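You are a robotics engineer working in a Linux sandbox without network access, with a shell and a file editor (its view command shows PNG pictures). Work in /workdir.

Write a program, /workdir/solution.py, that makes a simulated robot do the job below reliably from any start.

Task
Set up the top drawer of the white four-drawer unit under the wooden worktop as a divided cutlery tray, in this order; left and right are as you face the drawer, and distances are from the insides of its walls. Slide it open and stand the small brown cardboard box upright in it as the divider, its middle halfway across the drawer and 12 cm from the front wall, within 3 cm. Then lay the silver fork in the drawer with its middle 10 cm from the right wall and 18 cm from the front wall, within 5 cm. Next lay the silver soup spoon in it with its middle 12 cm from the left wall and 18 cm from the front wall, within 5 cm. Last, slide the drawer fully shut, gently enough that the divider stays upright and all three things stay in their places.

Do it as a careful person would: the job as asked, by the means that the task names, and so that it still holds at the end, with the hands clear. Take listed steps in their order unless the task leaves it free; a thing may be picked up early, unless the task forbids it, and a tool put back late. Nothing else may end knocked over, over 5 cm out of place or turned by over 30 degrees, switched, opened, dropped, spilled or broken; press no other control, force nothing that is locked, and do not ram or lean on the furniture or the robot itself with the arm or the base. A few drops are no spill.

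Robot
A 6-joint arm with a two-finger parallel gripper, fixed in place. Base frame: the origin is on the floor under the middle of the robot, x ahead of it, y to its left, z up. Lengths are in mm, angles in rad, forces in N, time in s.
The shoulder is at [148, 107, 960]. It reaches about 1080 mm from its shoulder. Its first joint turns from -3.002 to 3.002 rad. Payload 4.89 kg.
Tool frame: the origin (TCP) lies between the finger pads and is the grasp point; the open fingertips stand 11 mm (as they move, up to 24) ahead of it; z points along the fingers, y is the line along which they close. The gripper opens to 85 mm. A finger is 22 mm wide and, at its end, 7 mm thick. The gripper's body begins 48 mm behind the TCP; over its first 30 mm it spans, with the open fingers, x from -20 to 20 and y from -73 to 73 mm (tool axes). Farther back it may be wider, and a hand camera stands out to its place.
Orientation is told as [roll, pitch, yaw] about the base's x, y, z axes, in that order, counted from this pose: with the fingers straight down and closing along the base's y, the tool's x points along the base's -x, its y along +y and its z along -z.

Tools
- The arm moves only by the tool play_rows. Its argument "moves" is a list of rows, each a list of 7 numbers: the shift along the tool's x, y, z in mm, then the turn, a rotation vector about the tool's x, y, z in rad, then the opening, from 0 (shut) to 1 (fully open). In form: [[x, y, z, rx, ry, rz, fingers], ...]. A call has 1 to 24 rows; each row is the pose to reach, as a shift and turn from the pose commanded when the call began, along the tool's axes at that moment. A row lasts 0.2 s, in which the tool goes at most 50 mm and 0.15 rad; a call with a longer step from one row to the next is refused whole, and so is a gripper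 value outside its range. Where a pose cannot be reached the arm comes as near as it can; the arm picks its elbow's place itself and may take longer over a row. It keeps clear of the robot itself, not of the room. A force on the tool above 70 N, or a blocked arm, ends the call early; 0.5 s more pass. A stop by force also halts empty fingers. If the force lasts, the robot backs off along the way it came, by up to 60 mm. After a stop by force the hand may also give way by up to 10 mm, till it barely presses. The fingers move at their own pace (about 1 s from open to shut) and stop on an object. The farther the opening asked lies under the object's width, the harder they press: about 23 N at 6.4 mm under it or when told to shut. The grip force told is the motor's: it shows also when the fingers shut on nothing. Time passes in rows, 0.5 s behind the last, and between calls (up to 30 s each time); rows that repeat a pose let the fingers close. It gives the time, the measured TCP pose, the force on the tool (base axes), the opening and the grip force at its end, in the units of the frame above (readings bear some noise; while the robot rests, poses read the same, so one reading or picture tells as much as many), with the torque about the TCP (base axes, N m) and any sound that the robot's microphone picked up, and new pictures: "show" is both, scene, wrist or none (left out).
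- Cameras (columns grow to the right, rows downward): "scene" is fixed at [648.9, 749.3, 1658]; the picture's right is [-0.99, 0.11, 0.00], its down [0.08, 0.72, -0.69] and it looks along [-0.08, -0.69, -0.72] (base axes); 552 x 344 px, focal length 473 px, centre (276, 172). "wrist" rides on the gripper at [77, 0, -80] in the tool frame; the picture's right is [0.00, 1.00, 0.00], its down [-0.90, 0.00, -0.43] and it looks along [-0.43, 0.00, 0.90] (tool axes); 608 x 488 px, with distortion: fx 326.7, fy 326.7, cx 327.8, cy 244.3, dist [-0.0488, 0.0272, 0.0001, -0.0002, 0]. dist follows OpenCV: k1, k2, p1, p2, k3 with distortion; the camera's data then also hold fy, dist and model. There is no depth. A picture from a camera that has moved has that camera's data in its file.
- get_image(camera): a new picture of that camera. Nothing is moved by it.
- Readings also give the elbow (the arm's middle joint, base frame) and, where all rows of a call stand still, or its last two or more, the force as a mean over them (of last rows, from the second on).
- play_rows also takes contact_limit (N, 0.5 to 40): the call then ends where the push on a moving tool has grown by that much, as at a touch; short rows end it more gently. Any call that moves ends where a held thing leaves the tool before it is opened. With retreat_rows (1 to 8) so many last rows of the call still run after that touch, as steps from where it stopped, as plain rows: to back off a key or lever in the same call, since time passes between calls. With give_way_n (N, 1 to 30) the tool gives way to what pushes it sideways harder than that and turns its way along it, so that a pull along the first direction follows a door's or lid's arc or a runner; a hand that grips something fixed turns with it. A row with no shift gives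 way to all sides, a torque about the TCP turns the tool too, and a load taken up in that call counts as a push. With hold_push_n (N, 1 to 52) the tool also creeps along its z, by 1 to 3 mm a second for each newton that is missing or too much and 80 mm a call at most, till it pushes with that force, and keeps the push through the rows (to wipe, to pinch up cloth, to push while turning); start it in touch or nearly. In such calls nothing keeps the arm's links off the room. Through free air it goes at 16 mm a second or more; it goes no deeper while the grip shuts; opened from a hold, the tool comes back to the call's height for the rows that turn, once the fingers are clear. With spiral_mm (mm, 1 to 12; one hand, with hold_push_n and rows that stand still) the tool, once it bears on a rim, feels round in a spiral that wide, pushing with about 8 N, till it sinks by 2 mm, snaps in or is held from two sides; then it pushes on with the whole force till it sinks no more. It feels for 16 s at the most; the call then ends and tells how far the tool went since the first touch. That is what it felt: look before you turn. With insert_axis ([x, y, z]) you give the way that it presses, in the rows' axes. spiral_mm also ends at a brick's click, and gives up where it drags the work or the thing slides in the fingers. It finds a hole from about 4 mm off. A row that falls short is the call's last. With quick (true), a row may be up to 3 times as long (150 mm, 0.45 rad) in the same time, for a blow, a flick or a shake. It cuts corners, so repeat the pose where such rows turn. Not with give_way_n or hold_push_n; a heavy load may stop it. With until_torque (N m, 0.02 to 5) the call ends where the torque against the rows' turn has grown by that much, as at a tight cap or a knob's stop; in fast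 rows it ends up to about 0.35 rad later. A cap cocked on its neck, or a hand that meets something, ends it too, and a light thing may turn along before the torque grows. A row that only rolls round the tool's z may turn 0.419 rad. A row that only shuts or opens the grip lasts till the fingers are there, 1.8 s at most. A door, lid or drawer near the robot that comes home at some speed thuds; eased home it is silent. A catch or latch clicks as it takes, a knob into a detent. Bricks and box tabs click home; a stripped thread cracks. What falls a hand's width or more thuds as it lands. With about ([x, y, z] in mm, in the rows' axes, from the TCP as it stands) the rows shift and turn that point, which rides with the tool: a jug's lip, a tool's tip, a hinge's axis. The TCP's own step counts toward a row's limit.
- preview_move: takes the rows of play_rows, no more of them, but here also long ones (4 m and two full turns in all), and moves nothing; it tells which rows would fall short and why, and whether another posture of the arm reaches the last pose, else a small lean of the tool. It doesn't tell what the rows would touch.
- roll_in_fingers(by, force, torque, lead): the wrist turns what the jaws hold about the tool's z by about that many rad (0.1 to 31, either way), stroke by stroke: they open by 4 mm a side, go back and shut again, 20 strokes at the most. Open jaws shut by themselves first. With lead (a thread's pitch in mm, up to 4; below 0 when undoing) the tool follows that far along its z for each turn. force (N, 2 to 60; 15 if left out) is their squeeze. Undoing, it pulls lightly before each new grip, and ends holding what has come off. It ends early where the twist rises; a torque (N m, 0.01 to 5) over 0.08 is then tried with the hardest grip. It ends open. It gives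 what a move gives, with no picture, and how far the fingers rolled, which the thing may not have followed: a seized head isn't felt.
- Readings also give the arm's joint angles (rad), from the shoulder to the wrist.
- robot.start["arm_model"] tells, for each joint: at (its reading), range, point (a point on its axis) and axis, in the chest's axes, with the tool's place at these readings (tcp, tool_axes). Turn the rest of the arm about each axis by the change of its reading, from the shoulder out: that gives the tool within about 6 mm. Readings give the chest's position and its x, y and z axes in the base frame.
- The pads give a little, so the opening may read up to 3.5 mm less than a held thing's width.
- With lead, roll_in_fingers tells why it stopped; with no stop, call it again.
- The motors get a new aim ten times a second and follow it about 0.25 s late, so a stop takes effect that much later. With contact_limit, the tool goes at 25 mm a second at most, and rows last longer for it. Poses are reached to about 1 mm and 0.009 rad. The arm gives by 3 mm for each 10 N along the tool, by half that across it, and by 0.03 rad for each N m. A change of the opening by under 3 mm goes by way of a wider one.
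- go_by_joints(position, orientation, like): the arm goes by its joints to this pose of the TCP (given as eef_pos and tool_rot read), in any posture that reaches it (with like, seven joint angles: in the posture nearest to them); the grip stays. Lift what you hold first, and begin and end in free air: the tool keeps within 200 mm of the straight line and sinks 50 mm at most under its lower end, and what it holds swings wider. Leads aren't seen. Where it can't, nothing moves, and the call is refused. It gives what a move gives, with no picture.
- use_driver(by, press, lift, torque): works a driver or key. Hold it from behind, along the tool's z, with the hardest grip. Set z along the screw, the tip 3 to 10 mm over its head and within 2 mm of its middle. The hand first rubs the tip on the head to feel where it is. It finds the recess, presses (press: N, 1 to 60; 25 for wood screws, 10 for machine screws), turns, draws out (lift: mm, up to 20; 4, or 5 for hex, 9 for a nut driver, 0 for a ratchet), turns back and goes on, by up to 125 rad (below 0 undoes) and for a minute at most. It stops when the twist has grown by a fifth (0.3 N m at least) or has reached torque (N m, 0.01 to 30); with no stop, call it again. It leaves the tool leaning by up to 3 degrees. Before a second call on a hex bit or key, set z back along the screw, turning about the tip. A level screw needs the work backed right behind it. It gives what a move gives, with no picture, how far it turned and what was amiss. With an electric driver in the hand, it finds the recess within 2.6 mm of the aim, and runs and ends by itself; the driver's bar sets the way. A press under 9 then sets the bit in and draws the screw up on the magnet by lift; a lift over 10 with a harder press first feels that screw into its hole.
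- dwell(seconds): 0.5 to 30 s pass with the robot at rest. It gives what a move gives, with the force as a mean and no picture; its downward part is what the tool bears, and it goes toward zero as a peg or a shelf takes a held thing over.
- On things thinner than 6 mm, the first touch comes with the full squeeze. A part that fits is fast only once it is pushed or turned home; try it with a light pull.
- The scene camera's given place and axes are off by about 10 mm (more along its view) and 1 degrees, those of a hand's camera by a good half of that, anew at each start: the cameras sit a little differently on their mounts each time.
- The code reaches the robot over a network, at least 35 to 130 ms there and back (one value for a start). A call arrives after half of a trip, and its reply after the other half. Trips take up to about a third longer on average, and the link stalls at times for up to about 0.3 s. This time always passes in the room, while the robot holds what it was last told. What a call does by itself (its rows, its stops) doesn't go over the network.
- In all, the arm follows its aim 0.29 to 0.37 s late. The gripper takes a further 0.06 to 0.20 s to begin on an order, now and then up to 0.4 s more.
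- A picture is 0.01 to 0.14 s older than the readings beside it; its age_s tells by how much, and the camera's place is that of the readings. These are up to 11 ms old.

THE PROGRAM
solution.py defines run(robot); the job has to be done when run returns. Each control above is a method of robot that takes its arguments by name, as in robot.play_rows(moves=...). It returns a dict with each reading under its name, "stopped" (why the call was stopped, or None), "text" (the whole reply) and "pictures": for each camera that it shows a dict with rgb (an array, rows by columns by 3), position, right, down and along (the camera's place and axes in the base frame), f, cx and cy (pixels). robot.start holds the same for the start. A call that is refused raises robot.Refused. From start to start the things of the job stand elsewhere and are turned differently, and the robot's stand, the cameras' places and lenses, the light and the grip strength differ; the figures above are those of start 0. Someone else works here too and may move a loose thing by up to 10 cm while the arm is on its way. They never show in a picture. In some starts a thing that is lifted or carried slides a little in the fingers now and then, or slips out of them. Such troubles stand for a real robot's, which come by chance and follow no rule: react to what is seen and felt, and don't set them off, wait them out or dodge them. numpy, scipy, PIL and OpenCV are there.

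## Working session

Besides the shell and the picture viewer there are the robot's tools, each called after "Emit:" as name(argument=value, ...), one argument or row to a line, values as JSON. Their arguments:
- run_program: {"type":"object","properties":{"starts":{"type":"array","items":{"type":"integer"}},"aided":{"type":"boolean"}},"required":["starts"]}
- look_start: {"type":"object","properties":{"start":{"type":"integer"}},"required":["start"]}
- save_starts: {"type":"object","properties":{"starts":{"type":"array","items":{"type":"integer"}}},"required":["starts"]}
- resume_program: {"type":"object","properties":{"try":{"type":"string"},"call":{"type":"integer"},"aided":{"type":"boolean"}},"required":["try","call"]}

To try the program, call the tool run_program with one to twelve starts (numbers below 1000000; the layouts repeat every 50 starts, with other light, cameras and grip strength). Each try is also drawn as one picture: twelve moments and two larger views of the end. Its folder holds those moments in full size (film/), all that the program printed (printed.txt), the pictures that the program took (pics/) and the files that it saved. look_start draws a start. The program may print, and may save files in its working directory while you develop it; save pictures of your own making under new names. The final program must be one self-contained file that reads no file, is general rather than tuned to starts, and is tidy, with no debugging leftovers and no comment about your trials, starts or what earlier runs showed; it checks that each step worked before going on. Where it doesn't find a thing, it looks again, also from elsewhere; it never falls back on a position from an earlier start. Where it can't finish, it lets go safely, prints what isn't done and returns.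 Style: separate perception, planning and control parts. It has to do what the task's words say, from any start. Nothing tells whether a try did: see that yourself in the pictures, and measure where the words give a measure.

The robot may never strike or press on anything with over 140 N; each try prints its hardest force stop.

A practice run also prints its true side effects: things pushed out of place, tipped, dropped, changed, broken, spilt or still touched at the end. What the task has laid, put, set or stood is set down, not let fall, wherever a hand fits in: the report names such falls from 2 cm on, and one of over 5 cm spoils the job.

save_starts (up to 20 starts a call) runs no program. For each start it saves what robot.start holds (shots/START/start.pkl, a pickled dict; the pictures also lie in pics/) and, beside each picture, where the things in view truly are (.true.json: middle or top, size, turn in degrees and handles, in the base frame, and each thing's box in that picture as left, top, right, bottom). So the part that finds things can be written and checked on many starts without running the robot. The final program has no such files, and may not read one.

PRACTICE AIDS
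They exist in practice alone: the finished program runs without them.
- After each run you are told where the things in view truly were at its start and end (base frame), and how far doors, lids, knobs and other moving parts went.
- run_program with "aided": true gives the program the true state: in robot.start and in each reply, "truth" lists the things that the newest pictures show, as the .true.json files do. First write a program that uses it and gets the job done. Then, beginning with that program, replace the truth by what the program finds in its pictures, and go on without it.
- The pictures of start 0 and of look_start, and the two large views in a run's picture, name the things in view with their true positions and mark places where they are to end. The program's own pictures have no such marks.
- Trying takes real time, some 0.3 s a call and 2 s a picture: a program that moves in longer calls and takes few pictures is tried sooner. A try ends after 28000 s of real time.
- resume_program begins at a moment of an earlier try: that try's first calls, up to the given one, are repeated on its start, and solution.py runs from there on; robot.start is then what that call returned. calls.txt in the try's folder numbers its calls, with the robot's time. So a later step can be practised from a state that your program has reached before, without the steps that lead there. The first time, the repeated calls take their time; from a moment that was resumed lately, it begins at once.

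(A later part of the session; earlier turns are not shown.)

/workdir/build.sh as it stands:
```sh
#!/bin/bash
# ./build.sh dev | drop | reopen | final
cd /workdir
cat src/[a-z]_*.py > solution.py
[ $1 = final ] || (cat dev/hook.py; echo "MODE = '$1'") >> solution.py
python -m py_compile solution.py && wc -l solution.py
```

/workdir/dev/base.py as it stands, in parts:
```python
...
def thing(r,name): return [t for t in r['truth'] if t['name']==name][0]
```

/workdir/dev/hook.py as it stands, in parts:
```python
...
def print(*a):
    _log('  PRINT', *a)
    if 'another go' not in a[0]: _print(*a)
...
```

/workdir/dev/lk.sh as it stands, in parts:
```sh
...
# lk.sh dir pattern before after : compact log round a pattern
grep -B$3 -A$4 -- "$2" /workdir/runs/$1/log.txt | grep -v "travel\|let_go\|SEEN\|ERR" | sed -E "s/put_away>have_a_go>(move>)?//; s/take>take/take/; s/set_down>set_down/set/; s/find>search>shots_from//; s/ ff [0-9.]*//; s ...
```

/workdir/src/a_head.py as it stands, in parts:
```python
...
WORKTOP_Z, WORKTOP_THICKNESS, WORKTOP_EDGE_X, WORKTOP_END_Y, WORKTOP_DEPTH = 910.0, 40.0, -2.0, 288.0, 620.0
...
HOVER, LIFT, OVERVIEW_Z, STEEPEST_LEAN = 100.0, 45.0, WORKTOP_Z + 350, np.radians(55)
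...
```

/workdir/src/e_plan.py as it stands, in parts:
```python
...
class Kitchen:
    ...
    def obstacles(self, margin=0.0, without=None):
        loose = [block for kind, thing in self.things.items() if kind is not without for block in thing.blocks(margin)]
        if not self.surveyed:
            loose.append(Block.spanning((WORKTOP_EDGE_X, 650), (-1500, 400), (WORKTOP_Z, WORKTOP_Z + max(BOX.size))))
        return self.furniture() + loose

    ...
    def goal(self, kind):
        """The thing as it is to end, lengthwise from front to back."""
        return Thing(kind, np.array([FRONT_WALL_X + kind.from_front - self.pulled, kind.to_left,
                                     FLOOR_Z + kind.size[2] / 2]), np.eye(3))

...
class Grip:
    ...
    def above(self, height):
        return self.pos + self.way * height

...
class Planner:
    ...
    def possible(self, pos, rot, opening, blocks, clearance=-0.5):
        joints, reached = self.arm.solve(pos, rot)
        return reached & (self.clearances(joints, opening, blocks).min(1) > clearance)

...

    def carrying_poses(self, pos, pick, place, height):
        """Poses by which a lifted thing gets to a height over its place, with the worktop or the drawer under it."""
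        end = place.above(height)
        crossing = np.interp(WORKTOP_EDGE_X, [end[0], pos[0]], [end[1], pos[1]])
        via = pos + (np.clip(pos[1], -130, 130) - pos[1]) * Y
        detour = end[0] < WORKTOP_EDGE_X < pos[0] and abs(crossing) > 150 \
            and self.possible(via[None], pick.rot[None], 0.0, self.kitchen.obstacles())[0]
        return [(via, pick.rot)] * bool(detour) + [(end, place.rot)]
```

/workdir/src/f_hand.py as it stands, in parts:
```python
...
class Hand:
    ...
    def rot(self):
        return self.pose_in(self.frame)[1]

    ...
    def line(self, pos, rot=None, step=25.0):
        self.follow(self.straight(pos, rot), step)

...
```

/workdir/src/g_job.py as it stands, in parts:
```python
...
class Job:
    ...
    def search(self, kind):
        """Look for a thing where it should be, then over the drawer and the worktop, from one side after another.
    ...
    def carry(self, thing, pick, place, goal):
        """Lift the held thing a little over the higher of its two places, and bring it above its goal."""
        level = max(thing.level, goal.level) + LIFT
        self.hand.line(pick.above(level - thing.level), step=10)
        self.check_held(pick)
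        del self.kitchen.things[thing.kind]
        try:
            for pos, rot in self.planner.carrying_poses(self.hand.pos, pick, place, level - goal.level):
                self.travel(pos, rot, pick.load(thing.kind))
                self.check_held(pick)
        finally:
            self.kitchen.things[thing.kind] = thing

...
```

```bash
cd /workdir; python - <<'E'
def sub(path,a,b):
    s=open(path).read(); assert s.count(a)==1,(path,a,s.count(a)); open(path,'w').write(s.replace(a,b))
s=open('src/e_plan.py').read(); a=s.index('    def carrying_poses(')
open('src/e_plan.py','w').write(s[:a]+'''    def carrying_poses(self, thing, pick, place, goal):
        """Poses by which a lifted thing gets over its goal: low, and with the worktop or the drawer under it."""
        level = max(thing.level, goal.level) + LIFT
        start, end = pick.above(level - thing.level), place.above(level - goal.level)
        vias = [start] if goal.level > thing.level + LIFT else []
        crossing = np.interp(WORKTOP_EDGE_X, [end[0], start[0]], [end[1], start[1]])
        behind_drawer = start + (np.clip(start[1], -130, 130) - start[1]) * Y
        if end[0] < WORKTOP_EDGE_X < start[0] and abs(crossing) > 150 \\
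                and self.possible(behind_drawer[None], pick.rot[None], 0.0, self.kitchen.obstacles())[0]:
            vias.append(behind_drawer)
        return [(via, pick.rot) for via in vias] + [(end, place.rot)]


''')
sub('src/g_job.py','''        """Lift the held thing a little over the higher of its two places, and bring it above its goal."""
        level = max(thing.level, goal.level) + LIFT
        self.hand.line(pick.above(level - thing.level), step=10)
''','''        """Lift the held thing and bring it over its goal."""
        self.hand.line(pick.above(LIFT), step=10)
''')
sub('src/g_job.py','self.planner.carrying_poses(self.hand.pos, pick, place, level - goal.level)','self.planner.carrying_poses(thing, pick, place, goal)')
E
./build.sh drop; awk 'length>120{print FILENAME": "FNR": "length}' src/*.py
```

```text
1593 solution.py
```

Emit:
run_program(
  starts=[202,205,209,216,221,227,233,240],
  aided=true,
)

```text
start 202: the program ran to its end; ended at 573 s after 200 calls; force stops 0; side effects: stock cubes tipped; stock cubes was dropped, not set down; stock cube box was let fall 23 cm into its place; picture: runs/025_start202/film.png
truly, at the start (base frame, mm): top drawer middle [805.0, -464.0, 778.0], slid to 0.0 (shut 0.0, open 475.0); stock cube box middle [652.0, -543.0, 946.0], turned -135.0 degrees; fork middle [723.0, -445.0, 921.0], turned 139.0 degrees; soup spoon middle [608.0, -684.0, 919.0], turned 131.0 degrees
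truly, at the end (base frame, mm): top drawer middle [544.0, -203.0, 778.0], slid to 369.1 (shut 0.0, open 475.0); stock cube box middle [603.0, -234.0, 771.0], turned 47.0 degrees; top drawer inside top [590.0, -250.0, 760.0], turned -135.0 degrees; fork middle [723.0, -445.0, 921.0], turned 139.0 degrees; soup spoon middle [608.0, -684.0, 919.0], turned 131.0 degrees; kettle switch middle [945.0, -460.0, 948.0], turned to 0.0 degrees (shut 0.0, open 14.0)
truly, parts that move: top drawer slides from 0 (shut) to 475 (open) mm: 0 at the start, 0 to 370.1 on the way, 369.1 at the end; kettle switch turns from 0 (shut) to 14 (open) degrees: 0 at the start, 0 to 0 on the way, 0 at the end; kettle lid turns from 0 (shut) to 82 (open) degrees: -0 at the start, -0 to -0 on the way, -0 at the end; second drawer slides from 0 (shut) to 475 (open) mm: 0 at the start, 0 to 0 on the way, 0 at the end; third drawer slides from 0 (shut) to 475 (open) mm: 0 at the start, 0 to 0 on the way, 0 at the end
Stopped: the box couldn't be brought to its place. Not done: standing the box in it, laying the fork in it, laying the spoon in it, shutting the drawer.

start 205: the program ran to its end; ended at 427 s after 171 calls; force stops 0; side effects: none; picture: runs/025_start205/film.png
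truly, at the start (base frame, mm): top drawer middle [997.0, -159.0, 778.0], slid to 0.0 (shut 0.0, open 475.0); stock cube box middle [860.0, -329.0, 946.0], turned -90.0 degrees; fork middle [819.0, -173.0, 921.0], turned -30.0 degrees; soup spoon middle [984.0, -400.0, 919.0], turned 80.0 degrees
truly, at the end (base frame, mm): top drawer middle [997.0, -159.0, 778.0], slid to 0.0 (shut 0.0, open 475.0)
truly, parts that move: top drawer slides from 0 (shut) to 475 (open) mm: 0 at the start, 0 to 366.8 on the way, 0 at the end; kettle switch turns from 0 (shut) to 14 (open) degrees: 0 at the start, 0 to 0 on the way, 0 at the end; second drawer slides from 0 (shut) to 475 (open) mm: 0 at the start, 0 to 0 on the way, 0 at the end; third drawer slides from 0 (shut) to 475 (open) mm: 0 at the start, 0 to 0 on the way, 0 at the end
The cutlery tray is set up and the drawer is shut.

start 209: the program ran to its end; ended at 341 s after 141 calls; force stops 0; side effects: none; picture: runs/025_start209/film.png
truly, at the start (base frame, mm): top drawer middle [1047.0, 291.0, 778.0], slid to 0.0 (shut 0.0, open 475.0); stock cube box middle [898.0, 176.0, 946.0], turned -90.0 degrees; fork middle [1012.0, 267.0, 921.0], turned -78.0 degrees; soup spoon middle [1073.0, -9.0, 919.0], turned -140.0 degrees
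truly, at the end (base frame, mm): top drawer middle [1047.0, 291.0, 778.0], slid to -0.0 (shut 0.0, open 475.0)
truly, parts that move: top drawer slides from 0 (shut) to 475 (open) mm: 0 at the start, 0 to 369.9 on the way, -0 at the end; kettle switch turns from 0 (shut) to 14 (open) degrees: 0 at the start, 0 to 0 on the way, 0 at the end; kettle lid turns from 0 (shut) to 82 (open) degrees: -0 at the start, -0 to -0 on the way, -0 at the end; second drawer slides from 0 (shut) to 475 (open) mm: 0 at the start, 0 to 0 on the way, 0 at the end; third drawer slides from 0 (shut) to 475 (open) mm: 0 at the start, 0 to 0 on the way, 0 at the end
The cutlery tray is set up and the drawer is shut.

start 216: the program ran to its end; ended at 686 s after 273 calls; force stops 0; side effects: fork was dropped, not set down; fork was let fall 8 cm into its place; picture: runs/025_start216/film.png
truly, at the start (base frame, mm): top drawer middle [734.0, -747.0, 778.0], slid to 0.0 (shut 0.0, open 475.0); stock cube box middle [566.0, -831.0, 946.0], turned -135.0 degrees; fork middle [583.0, -643.0, 921.0], turned -157.0 degrees; soup spoon middle [418.0, -811.0, 919.0], turned 119.0 degrees
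truly, at the end (base frame, mm): top drawer middle [474.0, -487.0, 778.0], slid to 367.2 (shut 0.0, open 475.0); stock cube box middle [442.0, -431.0, 795.0], turned 156.0 degrees; top drawer inside top [521.0, -534.0, 760.0], turned -135.0 degrees; fork middle [386.0, -572.0, 770.0], turned -45.0 degrees; soup spoon middle [494.0, -544.0, 769.0], turned -69.0 degrees
truly, parts that move: top drawer slides from 0 (shut) to 475 (open) mm: 0 at the start, 0 to 367.3 on the way, 367.2 at the end; kettle switch turns from 0 (shut) to 14 (open) degrees: 0 at the start, 0 to 0 on the way, 0 at the end; kettle lid turns from 0 (shut) to 82 (open) degrees: -0 at the start, -0 to -0 on the way, -0 at the end; second drawer slides from 0 (shut) to 475 (open) mm: 0 at the start, 0 to 0 on the way, 0 at the end; third drawer slides from 0 (shut) to 475 (open) mm: 0 at the start, 0 to 0 on the way, 0 at the end
Stopped: the spoon couldn't be brought to its place. Not done: laying the spoon in it, shutting the drawer.

start 221: the program ran to its end; ended at 456 s after 180 calls; force stops 0; side effects: none; picture: runs/025_start221/film.png
truly, at the start (base frame, mm): top drawer middle [997.0, 141.0, 778.0], slid to 0.0 (shut 0.0, open 475.0); stock cube box middle [872.0, -19.0, 946.0], turned -90.0 degrees; fork middle [913.0, 101.0, 921.0], turned 148.0 degrees; soup spoon middle [1069.0, -115.0, 919.0], turned -53.0 degrees
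truly, at the end (base frame, mm): top drawer middle [997.0, 141.0, 778.0], slid to 0.0 (shut 0.0, open 475.0)
truly, parts that move: top drawer slides from 0 (shut) to 475 (open) mm: 0 at the start, 0 to 368.6 on the way, 0 at the end; kettle switch turns from 0 (shut) to 14 (open) degrees: 0 at the start, 0 to 0 on the way, 0 at the end; kettle lid turns from 0 (shut) to 82 (open) degrees: -0 at the start, -0 to -0 on the way, -0 at the end; second drawer slides from 0 (shut) to 475 (open) mm: 0 at the start, 0 to 0 on the way, 0 at the end; third drawer slides from 0 (shut) to 475 (open) mm: 0 at the start, 0 to 0 on the way, 0 at the end
The cutlery tray is set up and the drawer is shut.

start 227: the program ran to its end; ended at 393 s after 170 calls; force stops 0; side effects: none; picture: runs/025_start227/film.png
truly, at the start (base frame, mm): top drawer middle [897.0, -259.0, 778.0], slid to 0.0 (shut 0.0, open 475.0); stock cube box middle [730.0, -440.0, 946.0], turned -90.0 degrees; fork middle [851.0, -281.0, 921.0], turned -82.0 degrees; soup spoon middle [953.0, -484.0, 919.0], turned 45.0 degrees
truly, at the end (base frame, mm): top drawer middle [897.0, -259.0, 778.0], slid to 0.0 (shut 0.0, open 475.0); second drawer middle [897.0, -259.0, 635.0], slid to 0.0 (shut 0.0, open 475.0)
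truly, parts that move: top drawer slides from 0 (shut) to 475 (open) mm: 0 at the start, 0 to 369 on the way, 0 at the end; kettle switch turns from 0 (shut) to 14 (open) degrees: 0 at the start, 0 to 0 on the way, 0 at the end; kettle lid turns from 0 (shut) to 82 (open) degrees: -0 at the start, -0 to -0 on the way, -0 at the end; second drawer slides from 0 (shut) to 475 (open) mm: 0 at the start, 0 to 0 on the way, 0 at the end; third drawer slides from 0 (shut) to 475 (open) mm: 0 at the start, 0 to 0 on the way, 0 at the end
The cutlery tray is set up and the drawer is shut.

start 233: the program ran to its end; ended at 594 s after 239 calls; force stops 0; side effects: stock cubes was dropped, not set down; soup spoon was dropped, not set down; picture: runs/025_start233/film.png
truly, at the start (base frame, mm): top drawer middle [1088.0, -181.0, 778.0], slid to 0.0 (shut 0.0, open 475.0); stock cube box middle [916.0, -165.0, 946.0], turned -135.0 degrees; fork middle [960.0, -87.0, 921.0], turned 144.0 degrees; soup spoon middle [897.0, -419.0, 919.0], turned -43.0 degrees
truly, at the end (base frame, mm): top drawer middle [1088.0, -181.0, 778.0], slid to 0.0 (shut 0.0, open 475.0)
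truly, parts that move: top drawer slides from 0 (shut) to 475 (open) mm: 0 at the start, 0 to 370.5 on the way, 0 at the end; kettle switch turns from 0 (shut) to 14 (open) degrees: 0 at the start, 0 to 0 on the way, 0 at the end; second drawer slides from 0 (shut) to 475 (open) mm: 0 at the start, 0 to 0 on the way, 0 at the end; third drawer slides from 0 (shut) to 475 (open) mm: 0 at the start, 0 to 0 on the way, 0 at the end
The cutlery tray is set up and the drawer is shut.

start 240: the program ran to its end; ended at 385 s after 159 calls; force stops 0; side effects: none; picture: runs/025_start240/film.png
truly, at the start (base frame, mm): top drawer middle [875.0, -393.0, 778.0], slid to 0.0 (shut 0.0, open 475.0); stock cube box middle [681.0, -469.0, 946.0], turned -135.0 degrees; fork middle [734.0, -311.0, 921.0], turned -36.0 degrees; soup spoon middle [852.0, -595.0, 919.0], turned 32.0 degrees
truly, at the end (base frame, mm): top drawer middle [875.0, -393.0, 778.0], slid to 0.0 (shut 0.0, open 475.0)
truly, parts that move: top drawer slides from 0 (shut) to 475 (open) mm: 0 at the start, 0 to 370.5 on the way, 0 at the end; kettle switch turns from 0 (shut) to 14 (open) degrees: 0 at the start, 0 to 0 on the way, 0 at the end; kettle lid turns from 0 (shut) to 82 (open) degrees: -0 at the start, -0 to -0 on the way, -0 at the end; second drawer slides from 0 (shut) to 475 (open) mm: 0 at the start, 0 to 0 on the way, 0 at the end; third drawer slides from 0 (shut) to 475 (open) mm: 0 at the start, 0 to 0 on the way, 0 at the end
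The cutlery tray is set up and the drawer is shut.
```

```bash
cd /workdir; python dev/sum.py 025 | cut -c1-260; grep -E "PRINT|PLAN|DROP|SEEN \[\(|stroke>draw" runs/025_start202/log.txt | sed -E "s/[][(),']//g; s/\.[0-9]( |$)/\1/g" | cut -c1-120 | sed -n 5,22p; echo; grep -E "PRINT|PLAN|DROP|SEEN \[\(|stroke>draw" runs/025_start216/log.txt | sed -E "s/[][(),']//g; s/\.[0-9]( |$)/\1/g" | cut -c1-120 | grep -v "SEEN box [-0-9 ]*$" | sed -n 8,44p
```

```text
025_202 [0.7,-0.1,0.0]0.07 sh43 cpu168 b0 D-15 ! SHIFT ! SHIFT ! SHIFT ! SHIFT ! SHIFT ! SHIFT ! SHIFT ! SHIFT ! SHIFT ! SHIFT ! SHIFT ! SHIFT ! SHIFT ! SHIFT ! SHIFT ! ! | b(122,21,771,t90) f(296,79,921,t0) s(383,-397,919,t0) | e4
025_205 [-0.2,-1.0,0.0]0.09 sh36 cpu67 b10 D27 ! b0 f0 D-23 ! f0 ! f0 s38s36 s0 D-21 ! s0 | b(-2,0,795,t0) f(1,0,761,t175) s(-0,-2,769,t13) | e3 f@18:10mm,0d,t175/0 f@21:10mm,1d,t175/0 f@22:10mm,0d,t175/0 f@26:11mm,2d,t175/0 f@30:11mm,1d,t175/0 f@34:11mm,0d,t1
025_209 [1.5,-2.0,0.0]0.16 sh31 cpu51 b10 ! b10r10 D72 ! b0 f30s48 D8 ! f0 s30s12 D23 ! s0 | b(2,-0,795,t0) f(-5,-1,770,t0) s(-3,2,769,t17) | e6
025_216 [0.2,-0.2,0.0]-0.04 sh57 cpu137 b22r20 D85 ! b10r10 f0 D-40 ! f0 s10 D3 ! s10 ! s0 ! s10s12 ! s10 ! s0 ! s10s12 ! s10 ! s0 ! s10s12 ! s0 ! s10 ! s10 ! s0 ! s0s12 ! s10 ! ! | b(-4,16,795,t0) f(-4,0,770,t0) s(52,-130,769,t17) | e7 s@31:10mm,0d,t17/0 s@56
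025_221 [1.0,-1.0,0.0]0.15 sh42 cpu85 b0 D4 ! b0 ! b0 f10 D71 ! f0 s30s24 D-46 ! s0 ! s10 | b(1,-0,795,t0) f(0,0,770,t0) s(1,-1,769,t17) | e5 b@15:52mm,9d,t0/90 s@17:553mm,64d,t0/0
025_227 [0.8,-1.0,0.0]-0.01 sh38 cpu60 b0 D43 ! b0 f0 D-36 ! f0 ! f0 s49s24 D86 ! s0 | b(1,-0,795,t0) f(11,0,770,t0) s(3,0,769,t17) | e5 f@19:11mm,0d,t175/0 f@22:11mm,0d,t0/0
025_233 [1.2,1.3,0.0]-0.16 sh58 cpu114 b10 ! b10r10 D-45 ! b38 ! b38 b38 ! b38 b0 f10 ! f20 ! f20 D2 ! f0 ! f0 s20 D-13 ! s0 ! s0 | b(1,0,795,t0) f(2,0,770,t0) s(11,-1,769,t178) | e8 f@48:10mm,0d,t0/0 s@53:12mm,1d,t178/0 s@56:11mm,1d,t178/0
025_240 [0.4,-1.1,0.0]0.08 sh38 cpu69 b0 D84 ! b0 ! b0 f0 D52 ! f0 s30s48 D61 ! s0 | b(-1,-1,795,t0) f(-2,-1,770,t0) s(-2,-1,769,t0) | e5
26 75 open_drawer>slide_drawer>stroke>draw 20  pos -323 71 861 F 3 4 1 w 18 ff 29  
  PLAN box lean0 roll0 skew0 w58 pick 193 -163 956 wary True
  DROP box -15
  PRINT The box needs another go: dropped.
  SEEN fork 173 -43 921 -176 22
  SEEN box -59 19 772 91 24
47 136 put_away>have_a_go>move>shift_drawer>slide_drawer>stroke>draw 1  pos -323 70 863 F -4 0 1 w 17 ff 29  
  PRINT The box needs another go: there was no way to take hold of it.
  SEEN box -60 19 772 91 24
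57 165 put_away>have_a_go>move>shift_drawer>slide_drawer>stroke>draw 1  pos -323 69 861 F -0 1 -0 w 18 ff 29  
  PRINT The box needs another go: there was no way to take hold of it.
  SEEN box -60 20 772 92 24
67 191 put_away>have_a_go>move>shift_drawer>slide_drawer>stroke>draw 1  pos -321 70 862 F -3 -2 0 w 17 ff 28  
  PRINT The box needs another go: there was no way to take hold of it.
  SEEN box -57 21 772 91 24
77 222 put_away>have_a_go>move>shift_drawer>slide_drawer>stroke>draw 1  pos -322 69 862 F 2 2 1 w 17 ff 29  
  PRINT The box needs another go: there was no way to take hold of it.
  SEEN box -57 21 772 93 24

  DROP box 85
  PRINT The box needs another go: dropped.
  SEEN box 93 -112 946 -124 72 ?
  SEEN box 93 -113 946 -124 72 fork 64 -33 921 -112 22 spoon 67 -270 919 164 18
  PLAN box lean10 roll10 skew0 w65 pick 93 -113 956 wary True
  PLAN fork lean0 roll0 skew0 w43 pick 64 -33 934 wary True
  DROP fork -40
  PRINT The fork needs another go: dropped.
  SEEN spoon 67 -270 919 164 18 box -182 2 796 177 72 fork -120 -155 771 36 22
  PLAN fork lean0 roll0 skew0 w43 pick -120 -155 784 wary True
  SEEN box -181 0 796 180 72 fork -128 -121 771 -1 22
  PLAN spoon lean10 roll0 skew0 w43 pick 67 -270 935 wary True
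  DROP spoon 3
  PRINT The spoon needs another go: dropped.
  SEEN fork -128 -122 771 -1 22
  SEEN box -182 -0 796 180 72 fork -124 -121 771 -1 22 spoon -59 -37 769 -3 18
  PLAN spoon lean10 roll0 skew0 w43 pick -60 -37 785 wary True
  PRINT The spoon needs another go: it is no longer where it was.
  SEEN box -181 0 796 180 72 fork -127 -122 771 0 22 spoon -60 -37 769 -2 18
  PLAN spoon lean0 roll0 skew0 w43 pick -76 -36 784 wary False
  PRINT The spoon needs another go: there is no free way for the arm.
  SEEN box -180 -0 796 -179 72 fork -124 -122 771 -1 22 spoon -60 -40 769 -4 18
  PLAN spoon lean10 roll0 skew12 w49 pick -61 -40 785 wary False
  PRINT The spoon needs another go: there is no free way for the arm.
  SEEN fork -125 -121 771 -1 22 spoon -59 -34 769 -11 18
  SEEN box -182 -0 796 180 72 fork -127 -120 771 -1 22 spoon -67 -31 769 -10 18
  PLAN spoon lean10 roll0 skew0 w43 pick -67 -31 785 wary True
  PRINT The spoon needs another go: it is no longer where it was.
  SEEN box -179 1 796 178 72 spoon -64 -36 769 -11 18 fork -124 -122 771 0 22
  PLAN spoon lean0 roll0 skew0 w43 pick -79 -33 784 wary False
  PRINT The spoon needs another go: there is no free way for the arm.
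  SEEN box -181 0 796 -179 72 fork -130 -121 771 2 22 spoon -65 -33 769 -13 18
  PLAN spoon lean10 roll0 skew12 w49 pick -65 -33 785 wary False
  PRINT The spoon needs another go: there is no free way for the arm.
  SEEN box -181 0 796 -179 72 fork -128 -121 771 -1 22 spoon -67 -35 769 -5 18
  PLAN spoon lean10 roll0 skew0 w43 pick -67 -35 785 wary True
  PRINT The spoon needs another go: it is no longer where it was.
```

```bash
cd /workdir
cat > dev/lc.sh <<'E'
#!/bin/bash
# lc.sh dir fromcall tocall : compact log by call number
awk -v a=$2 -v b=$3 '/^[0-9]/{n=$1} n>=a&&n<=b' /workdir/runs/$1/log.txt | grep -v "SEEN\|ERR\|face>travel" | sed -E "s/put_away>have_a_go>(move>)?//; s/take>take/take/; s/set_down>set_down/set/; s/find>search>shots_from/F/; s/[][(),']//g; s/stopped in row/STOP/; s/: the force on the tool.*/ F/; s/: the held thing.*/ LEFT/; s/\.[0-9]( |$)/\1/g; s/ pos / /" | cut -c1-125
E
chmod +x dev/lc.sh; n=$(grep -B1 "DROP fork" runs/025_start216/log.txt | head -1 | cut -d' ' -f1); dev/lc.sh 025_start216 $n $((n+22)); grep -c thud runs/025_start216/log.txt; grep -o "('fork', \[[^)]*)" <(grep " shot " runs/025_start216/log.txt) | uniq -c | tail -5
```

```text
69 177 carry 5  63 -34 978 F -0 0 -0 w 7 ff 23  
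  DROP fork -40
  PRINT The fork needs another go: dropped.
71 183 let_go 1  -100 -119 980 F 0 0 0 w 24 ff 0  
72 186 let_go 13 8 -100 -118 1040 F -0 0 -0 w 24 ff 0  
74 shot 18 wrist F stock -181 0 795 -180 0 fork -123 -158 770 36 0 soup  67 -269 919 164 0
75 195 travel 9  -115 -157 884 F 0 0 0 w 43 ff 0  
  PLAN fork lean0 roll0 skew0 w43 pick -120 -155 784 wary True
76 196 take 2 3 -120 -155 884 F 0 0 -0 w 43 ff 0  
77 shot 19 wrist take stock -181 0 795 -180 0 fork -123 -158 770 36 0 soup  67 -269 919 164 0
78 201 take 19 3 -121 -156 792 F 0 0 -0 w 42 ff 0  
79 shot 20 wrist take stock -181 0 795 -180 0 fork -123 -158 770 36 0 soup  67 -269 919 164 0
80 203 take 9 2 -121 -156 781 F 1 0 0 w 43 ff 0 STOP 8 F
81 204 take 1  -120 -153 784 F 0 0 0 w 43 ff 0  
82 206 take 1  -120 -153 785 F 0 0 0 w 7 ff 22  
83 208 carry 5  -119 -156 829 F -0 0 0 w 7 ff 22  
84 210 carry>travel 6  -120 -123 829 F 0 0 -1 w 7 ff 23  
  PLACE -120 -123 784 goal -120 -123 771 0 22
85 212 set 8 3 -119 -122 794 F 0 0 -1 w 7 ff 22  
86 214 set 12 2 -120 -123 784 F 1 0 0 w 7 ff 23 STOP 8 F
87 215 set 1  -120 -122 784 F -0 0 0 w 32 ff 0  
88 218 set 7  -120 -121 884 F 0 -0 0 w 32 ff 0  
91 shot 21 wrist F stock -181 0 795 -180 0 fork -124 -122 770 0 0 soup  67 -269 919 164 0
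0
      4 ('fork', [47.4, -41.6, 921.0], -111, 0)
      1 ('fork', [64.9, -42.7, 921.0], -112, 0)
     10 ('fork', [64.9, -33.7, 921.0], -112, 0)
      3 ('fork', [-123.1, -158.3, 770.0], 36, 0)
     36 ('fork', [-124.6, -122.9, 770.0], 0, 0)
```

```bash
cd /workdir; cat > dev/drops.py <<'E'
import glob,re,sys,ast
for d in sorted(sum((glob.glob(f'/workdir/runs/{p}_start*') for p in sys.argv[1:]),[])):
    L=open(d+'/log.txt').read().split('\n'); ev={}; kind=None
    for i,l in enumerate(L):
        if l.startswith('  PLAN'):
            kind=l.split()[1]; z0=float(l.split('pick [')[1].split(']')[0].split(',')[2]); cur=[z0,z0,'']; ev.setdefault(kind,[]).append(cur)
        elif kind and re.search(r'move>(carry|take|set_down)',l) and 'pos [' in l:
            z=float(l.split('pos [')[1].split(']')[0].split(',')[2]); w=float(re.search(r' w ([\d.]+)',l)[1]); ff=float(re.search(r' ff ([\d.]+)',l)[1])
            if ff>8 and w>1: cur[1]=max(cur[1],z)
        elif l.startswith('  DROP'): cur[2]+='D'
        elif kind and 'another go' in l and 'dropped' not in l: cur[2]+='!'+l.split(': ',1)[1][:12].replace(' ','_')
    print(d.split('/')[-1][-8:],' | '.join(k[0]+': '+' '.join(f"{'dw'[a>880]}{b-a:.0f}{c}" for a,b,c in v if b>a or c=='D') for k,v in ev.items())[:230])
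E
python dev/drops.py 025
```

```text
start202 b: w46D!there_was_no!there_was_no!there_was_no!there_was_no!there_was_no!there_was_no!there_was_no!there_was_no!there_was_no!there_was_no!there_was_no!there_was_no!there_was_no!there_was_no!there_was_no
start205 b: w44D w44 | f: w45D d45 | s: w46 w45D d46
start209 b: w47D w46 | f: w43D d47 | s: w45D d45
start216 b: w44D w46 | f: w45D d45 | s: w45D d45!there_is_no_ d46!there_is_no_ d45!there_is_no_ d45!there_is_no_ d45!there_is_no_ d45!there_is_no_ d45!there_is_no_ d44!there_is_no_
start221 b: w45D w47!it_came_to_r d45 | f: w44D w45 | s: w46D d46
start227 b: w45D w44 | f: w45D d47!it_isn't_pro d46 | s: w43D w46
start233 b: w44D d2!a_move_was_c d227 w45 w47 | f: w44D d44!it_isn't_pro d46 | s: w45D d46
start240 b: w45D w45!it_isn't_pro d45 | f: w46D w46 | s: w45D w45
```

```bash
cd /workdir && ls && cat build.sh && wc -l src/*
```

```text
__pycache__
build.sh
dev
pics
runs
shots
solution.py
src
start0
view
#!/bin/bash
# ./build.sh dev | drop | reopen | final
cd /workdir
cat src/[a-z]_*.py > solution.py
[ $1 = final ] || (cat dev/hook.py; echo "MODE = '$1'") >> solution.py
python -m py_compile solution.py && wc -l solution.py
  207 src/a_head.py
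  148 src/b_view.py
   94 src/c_furniture.py
  285 src/d_things.py
  366 src/e_plan.py
   81 src/f_hand.py
  324 src/g_job.py
 1505 total
```

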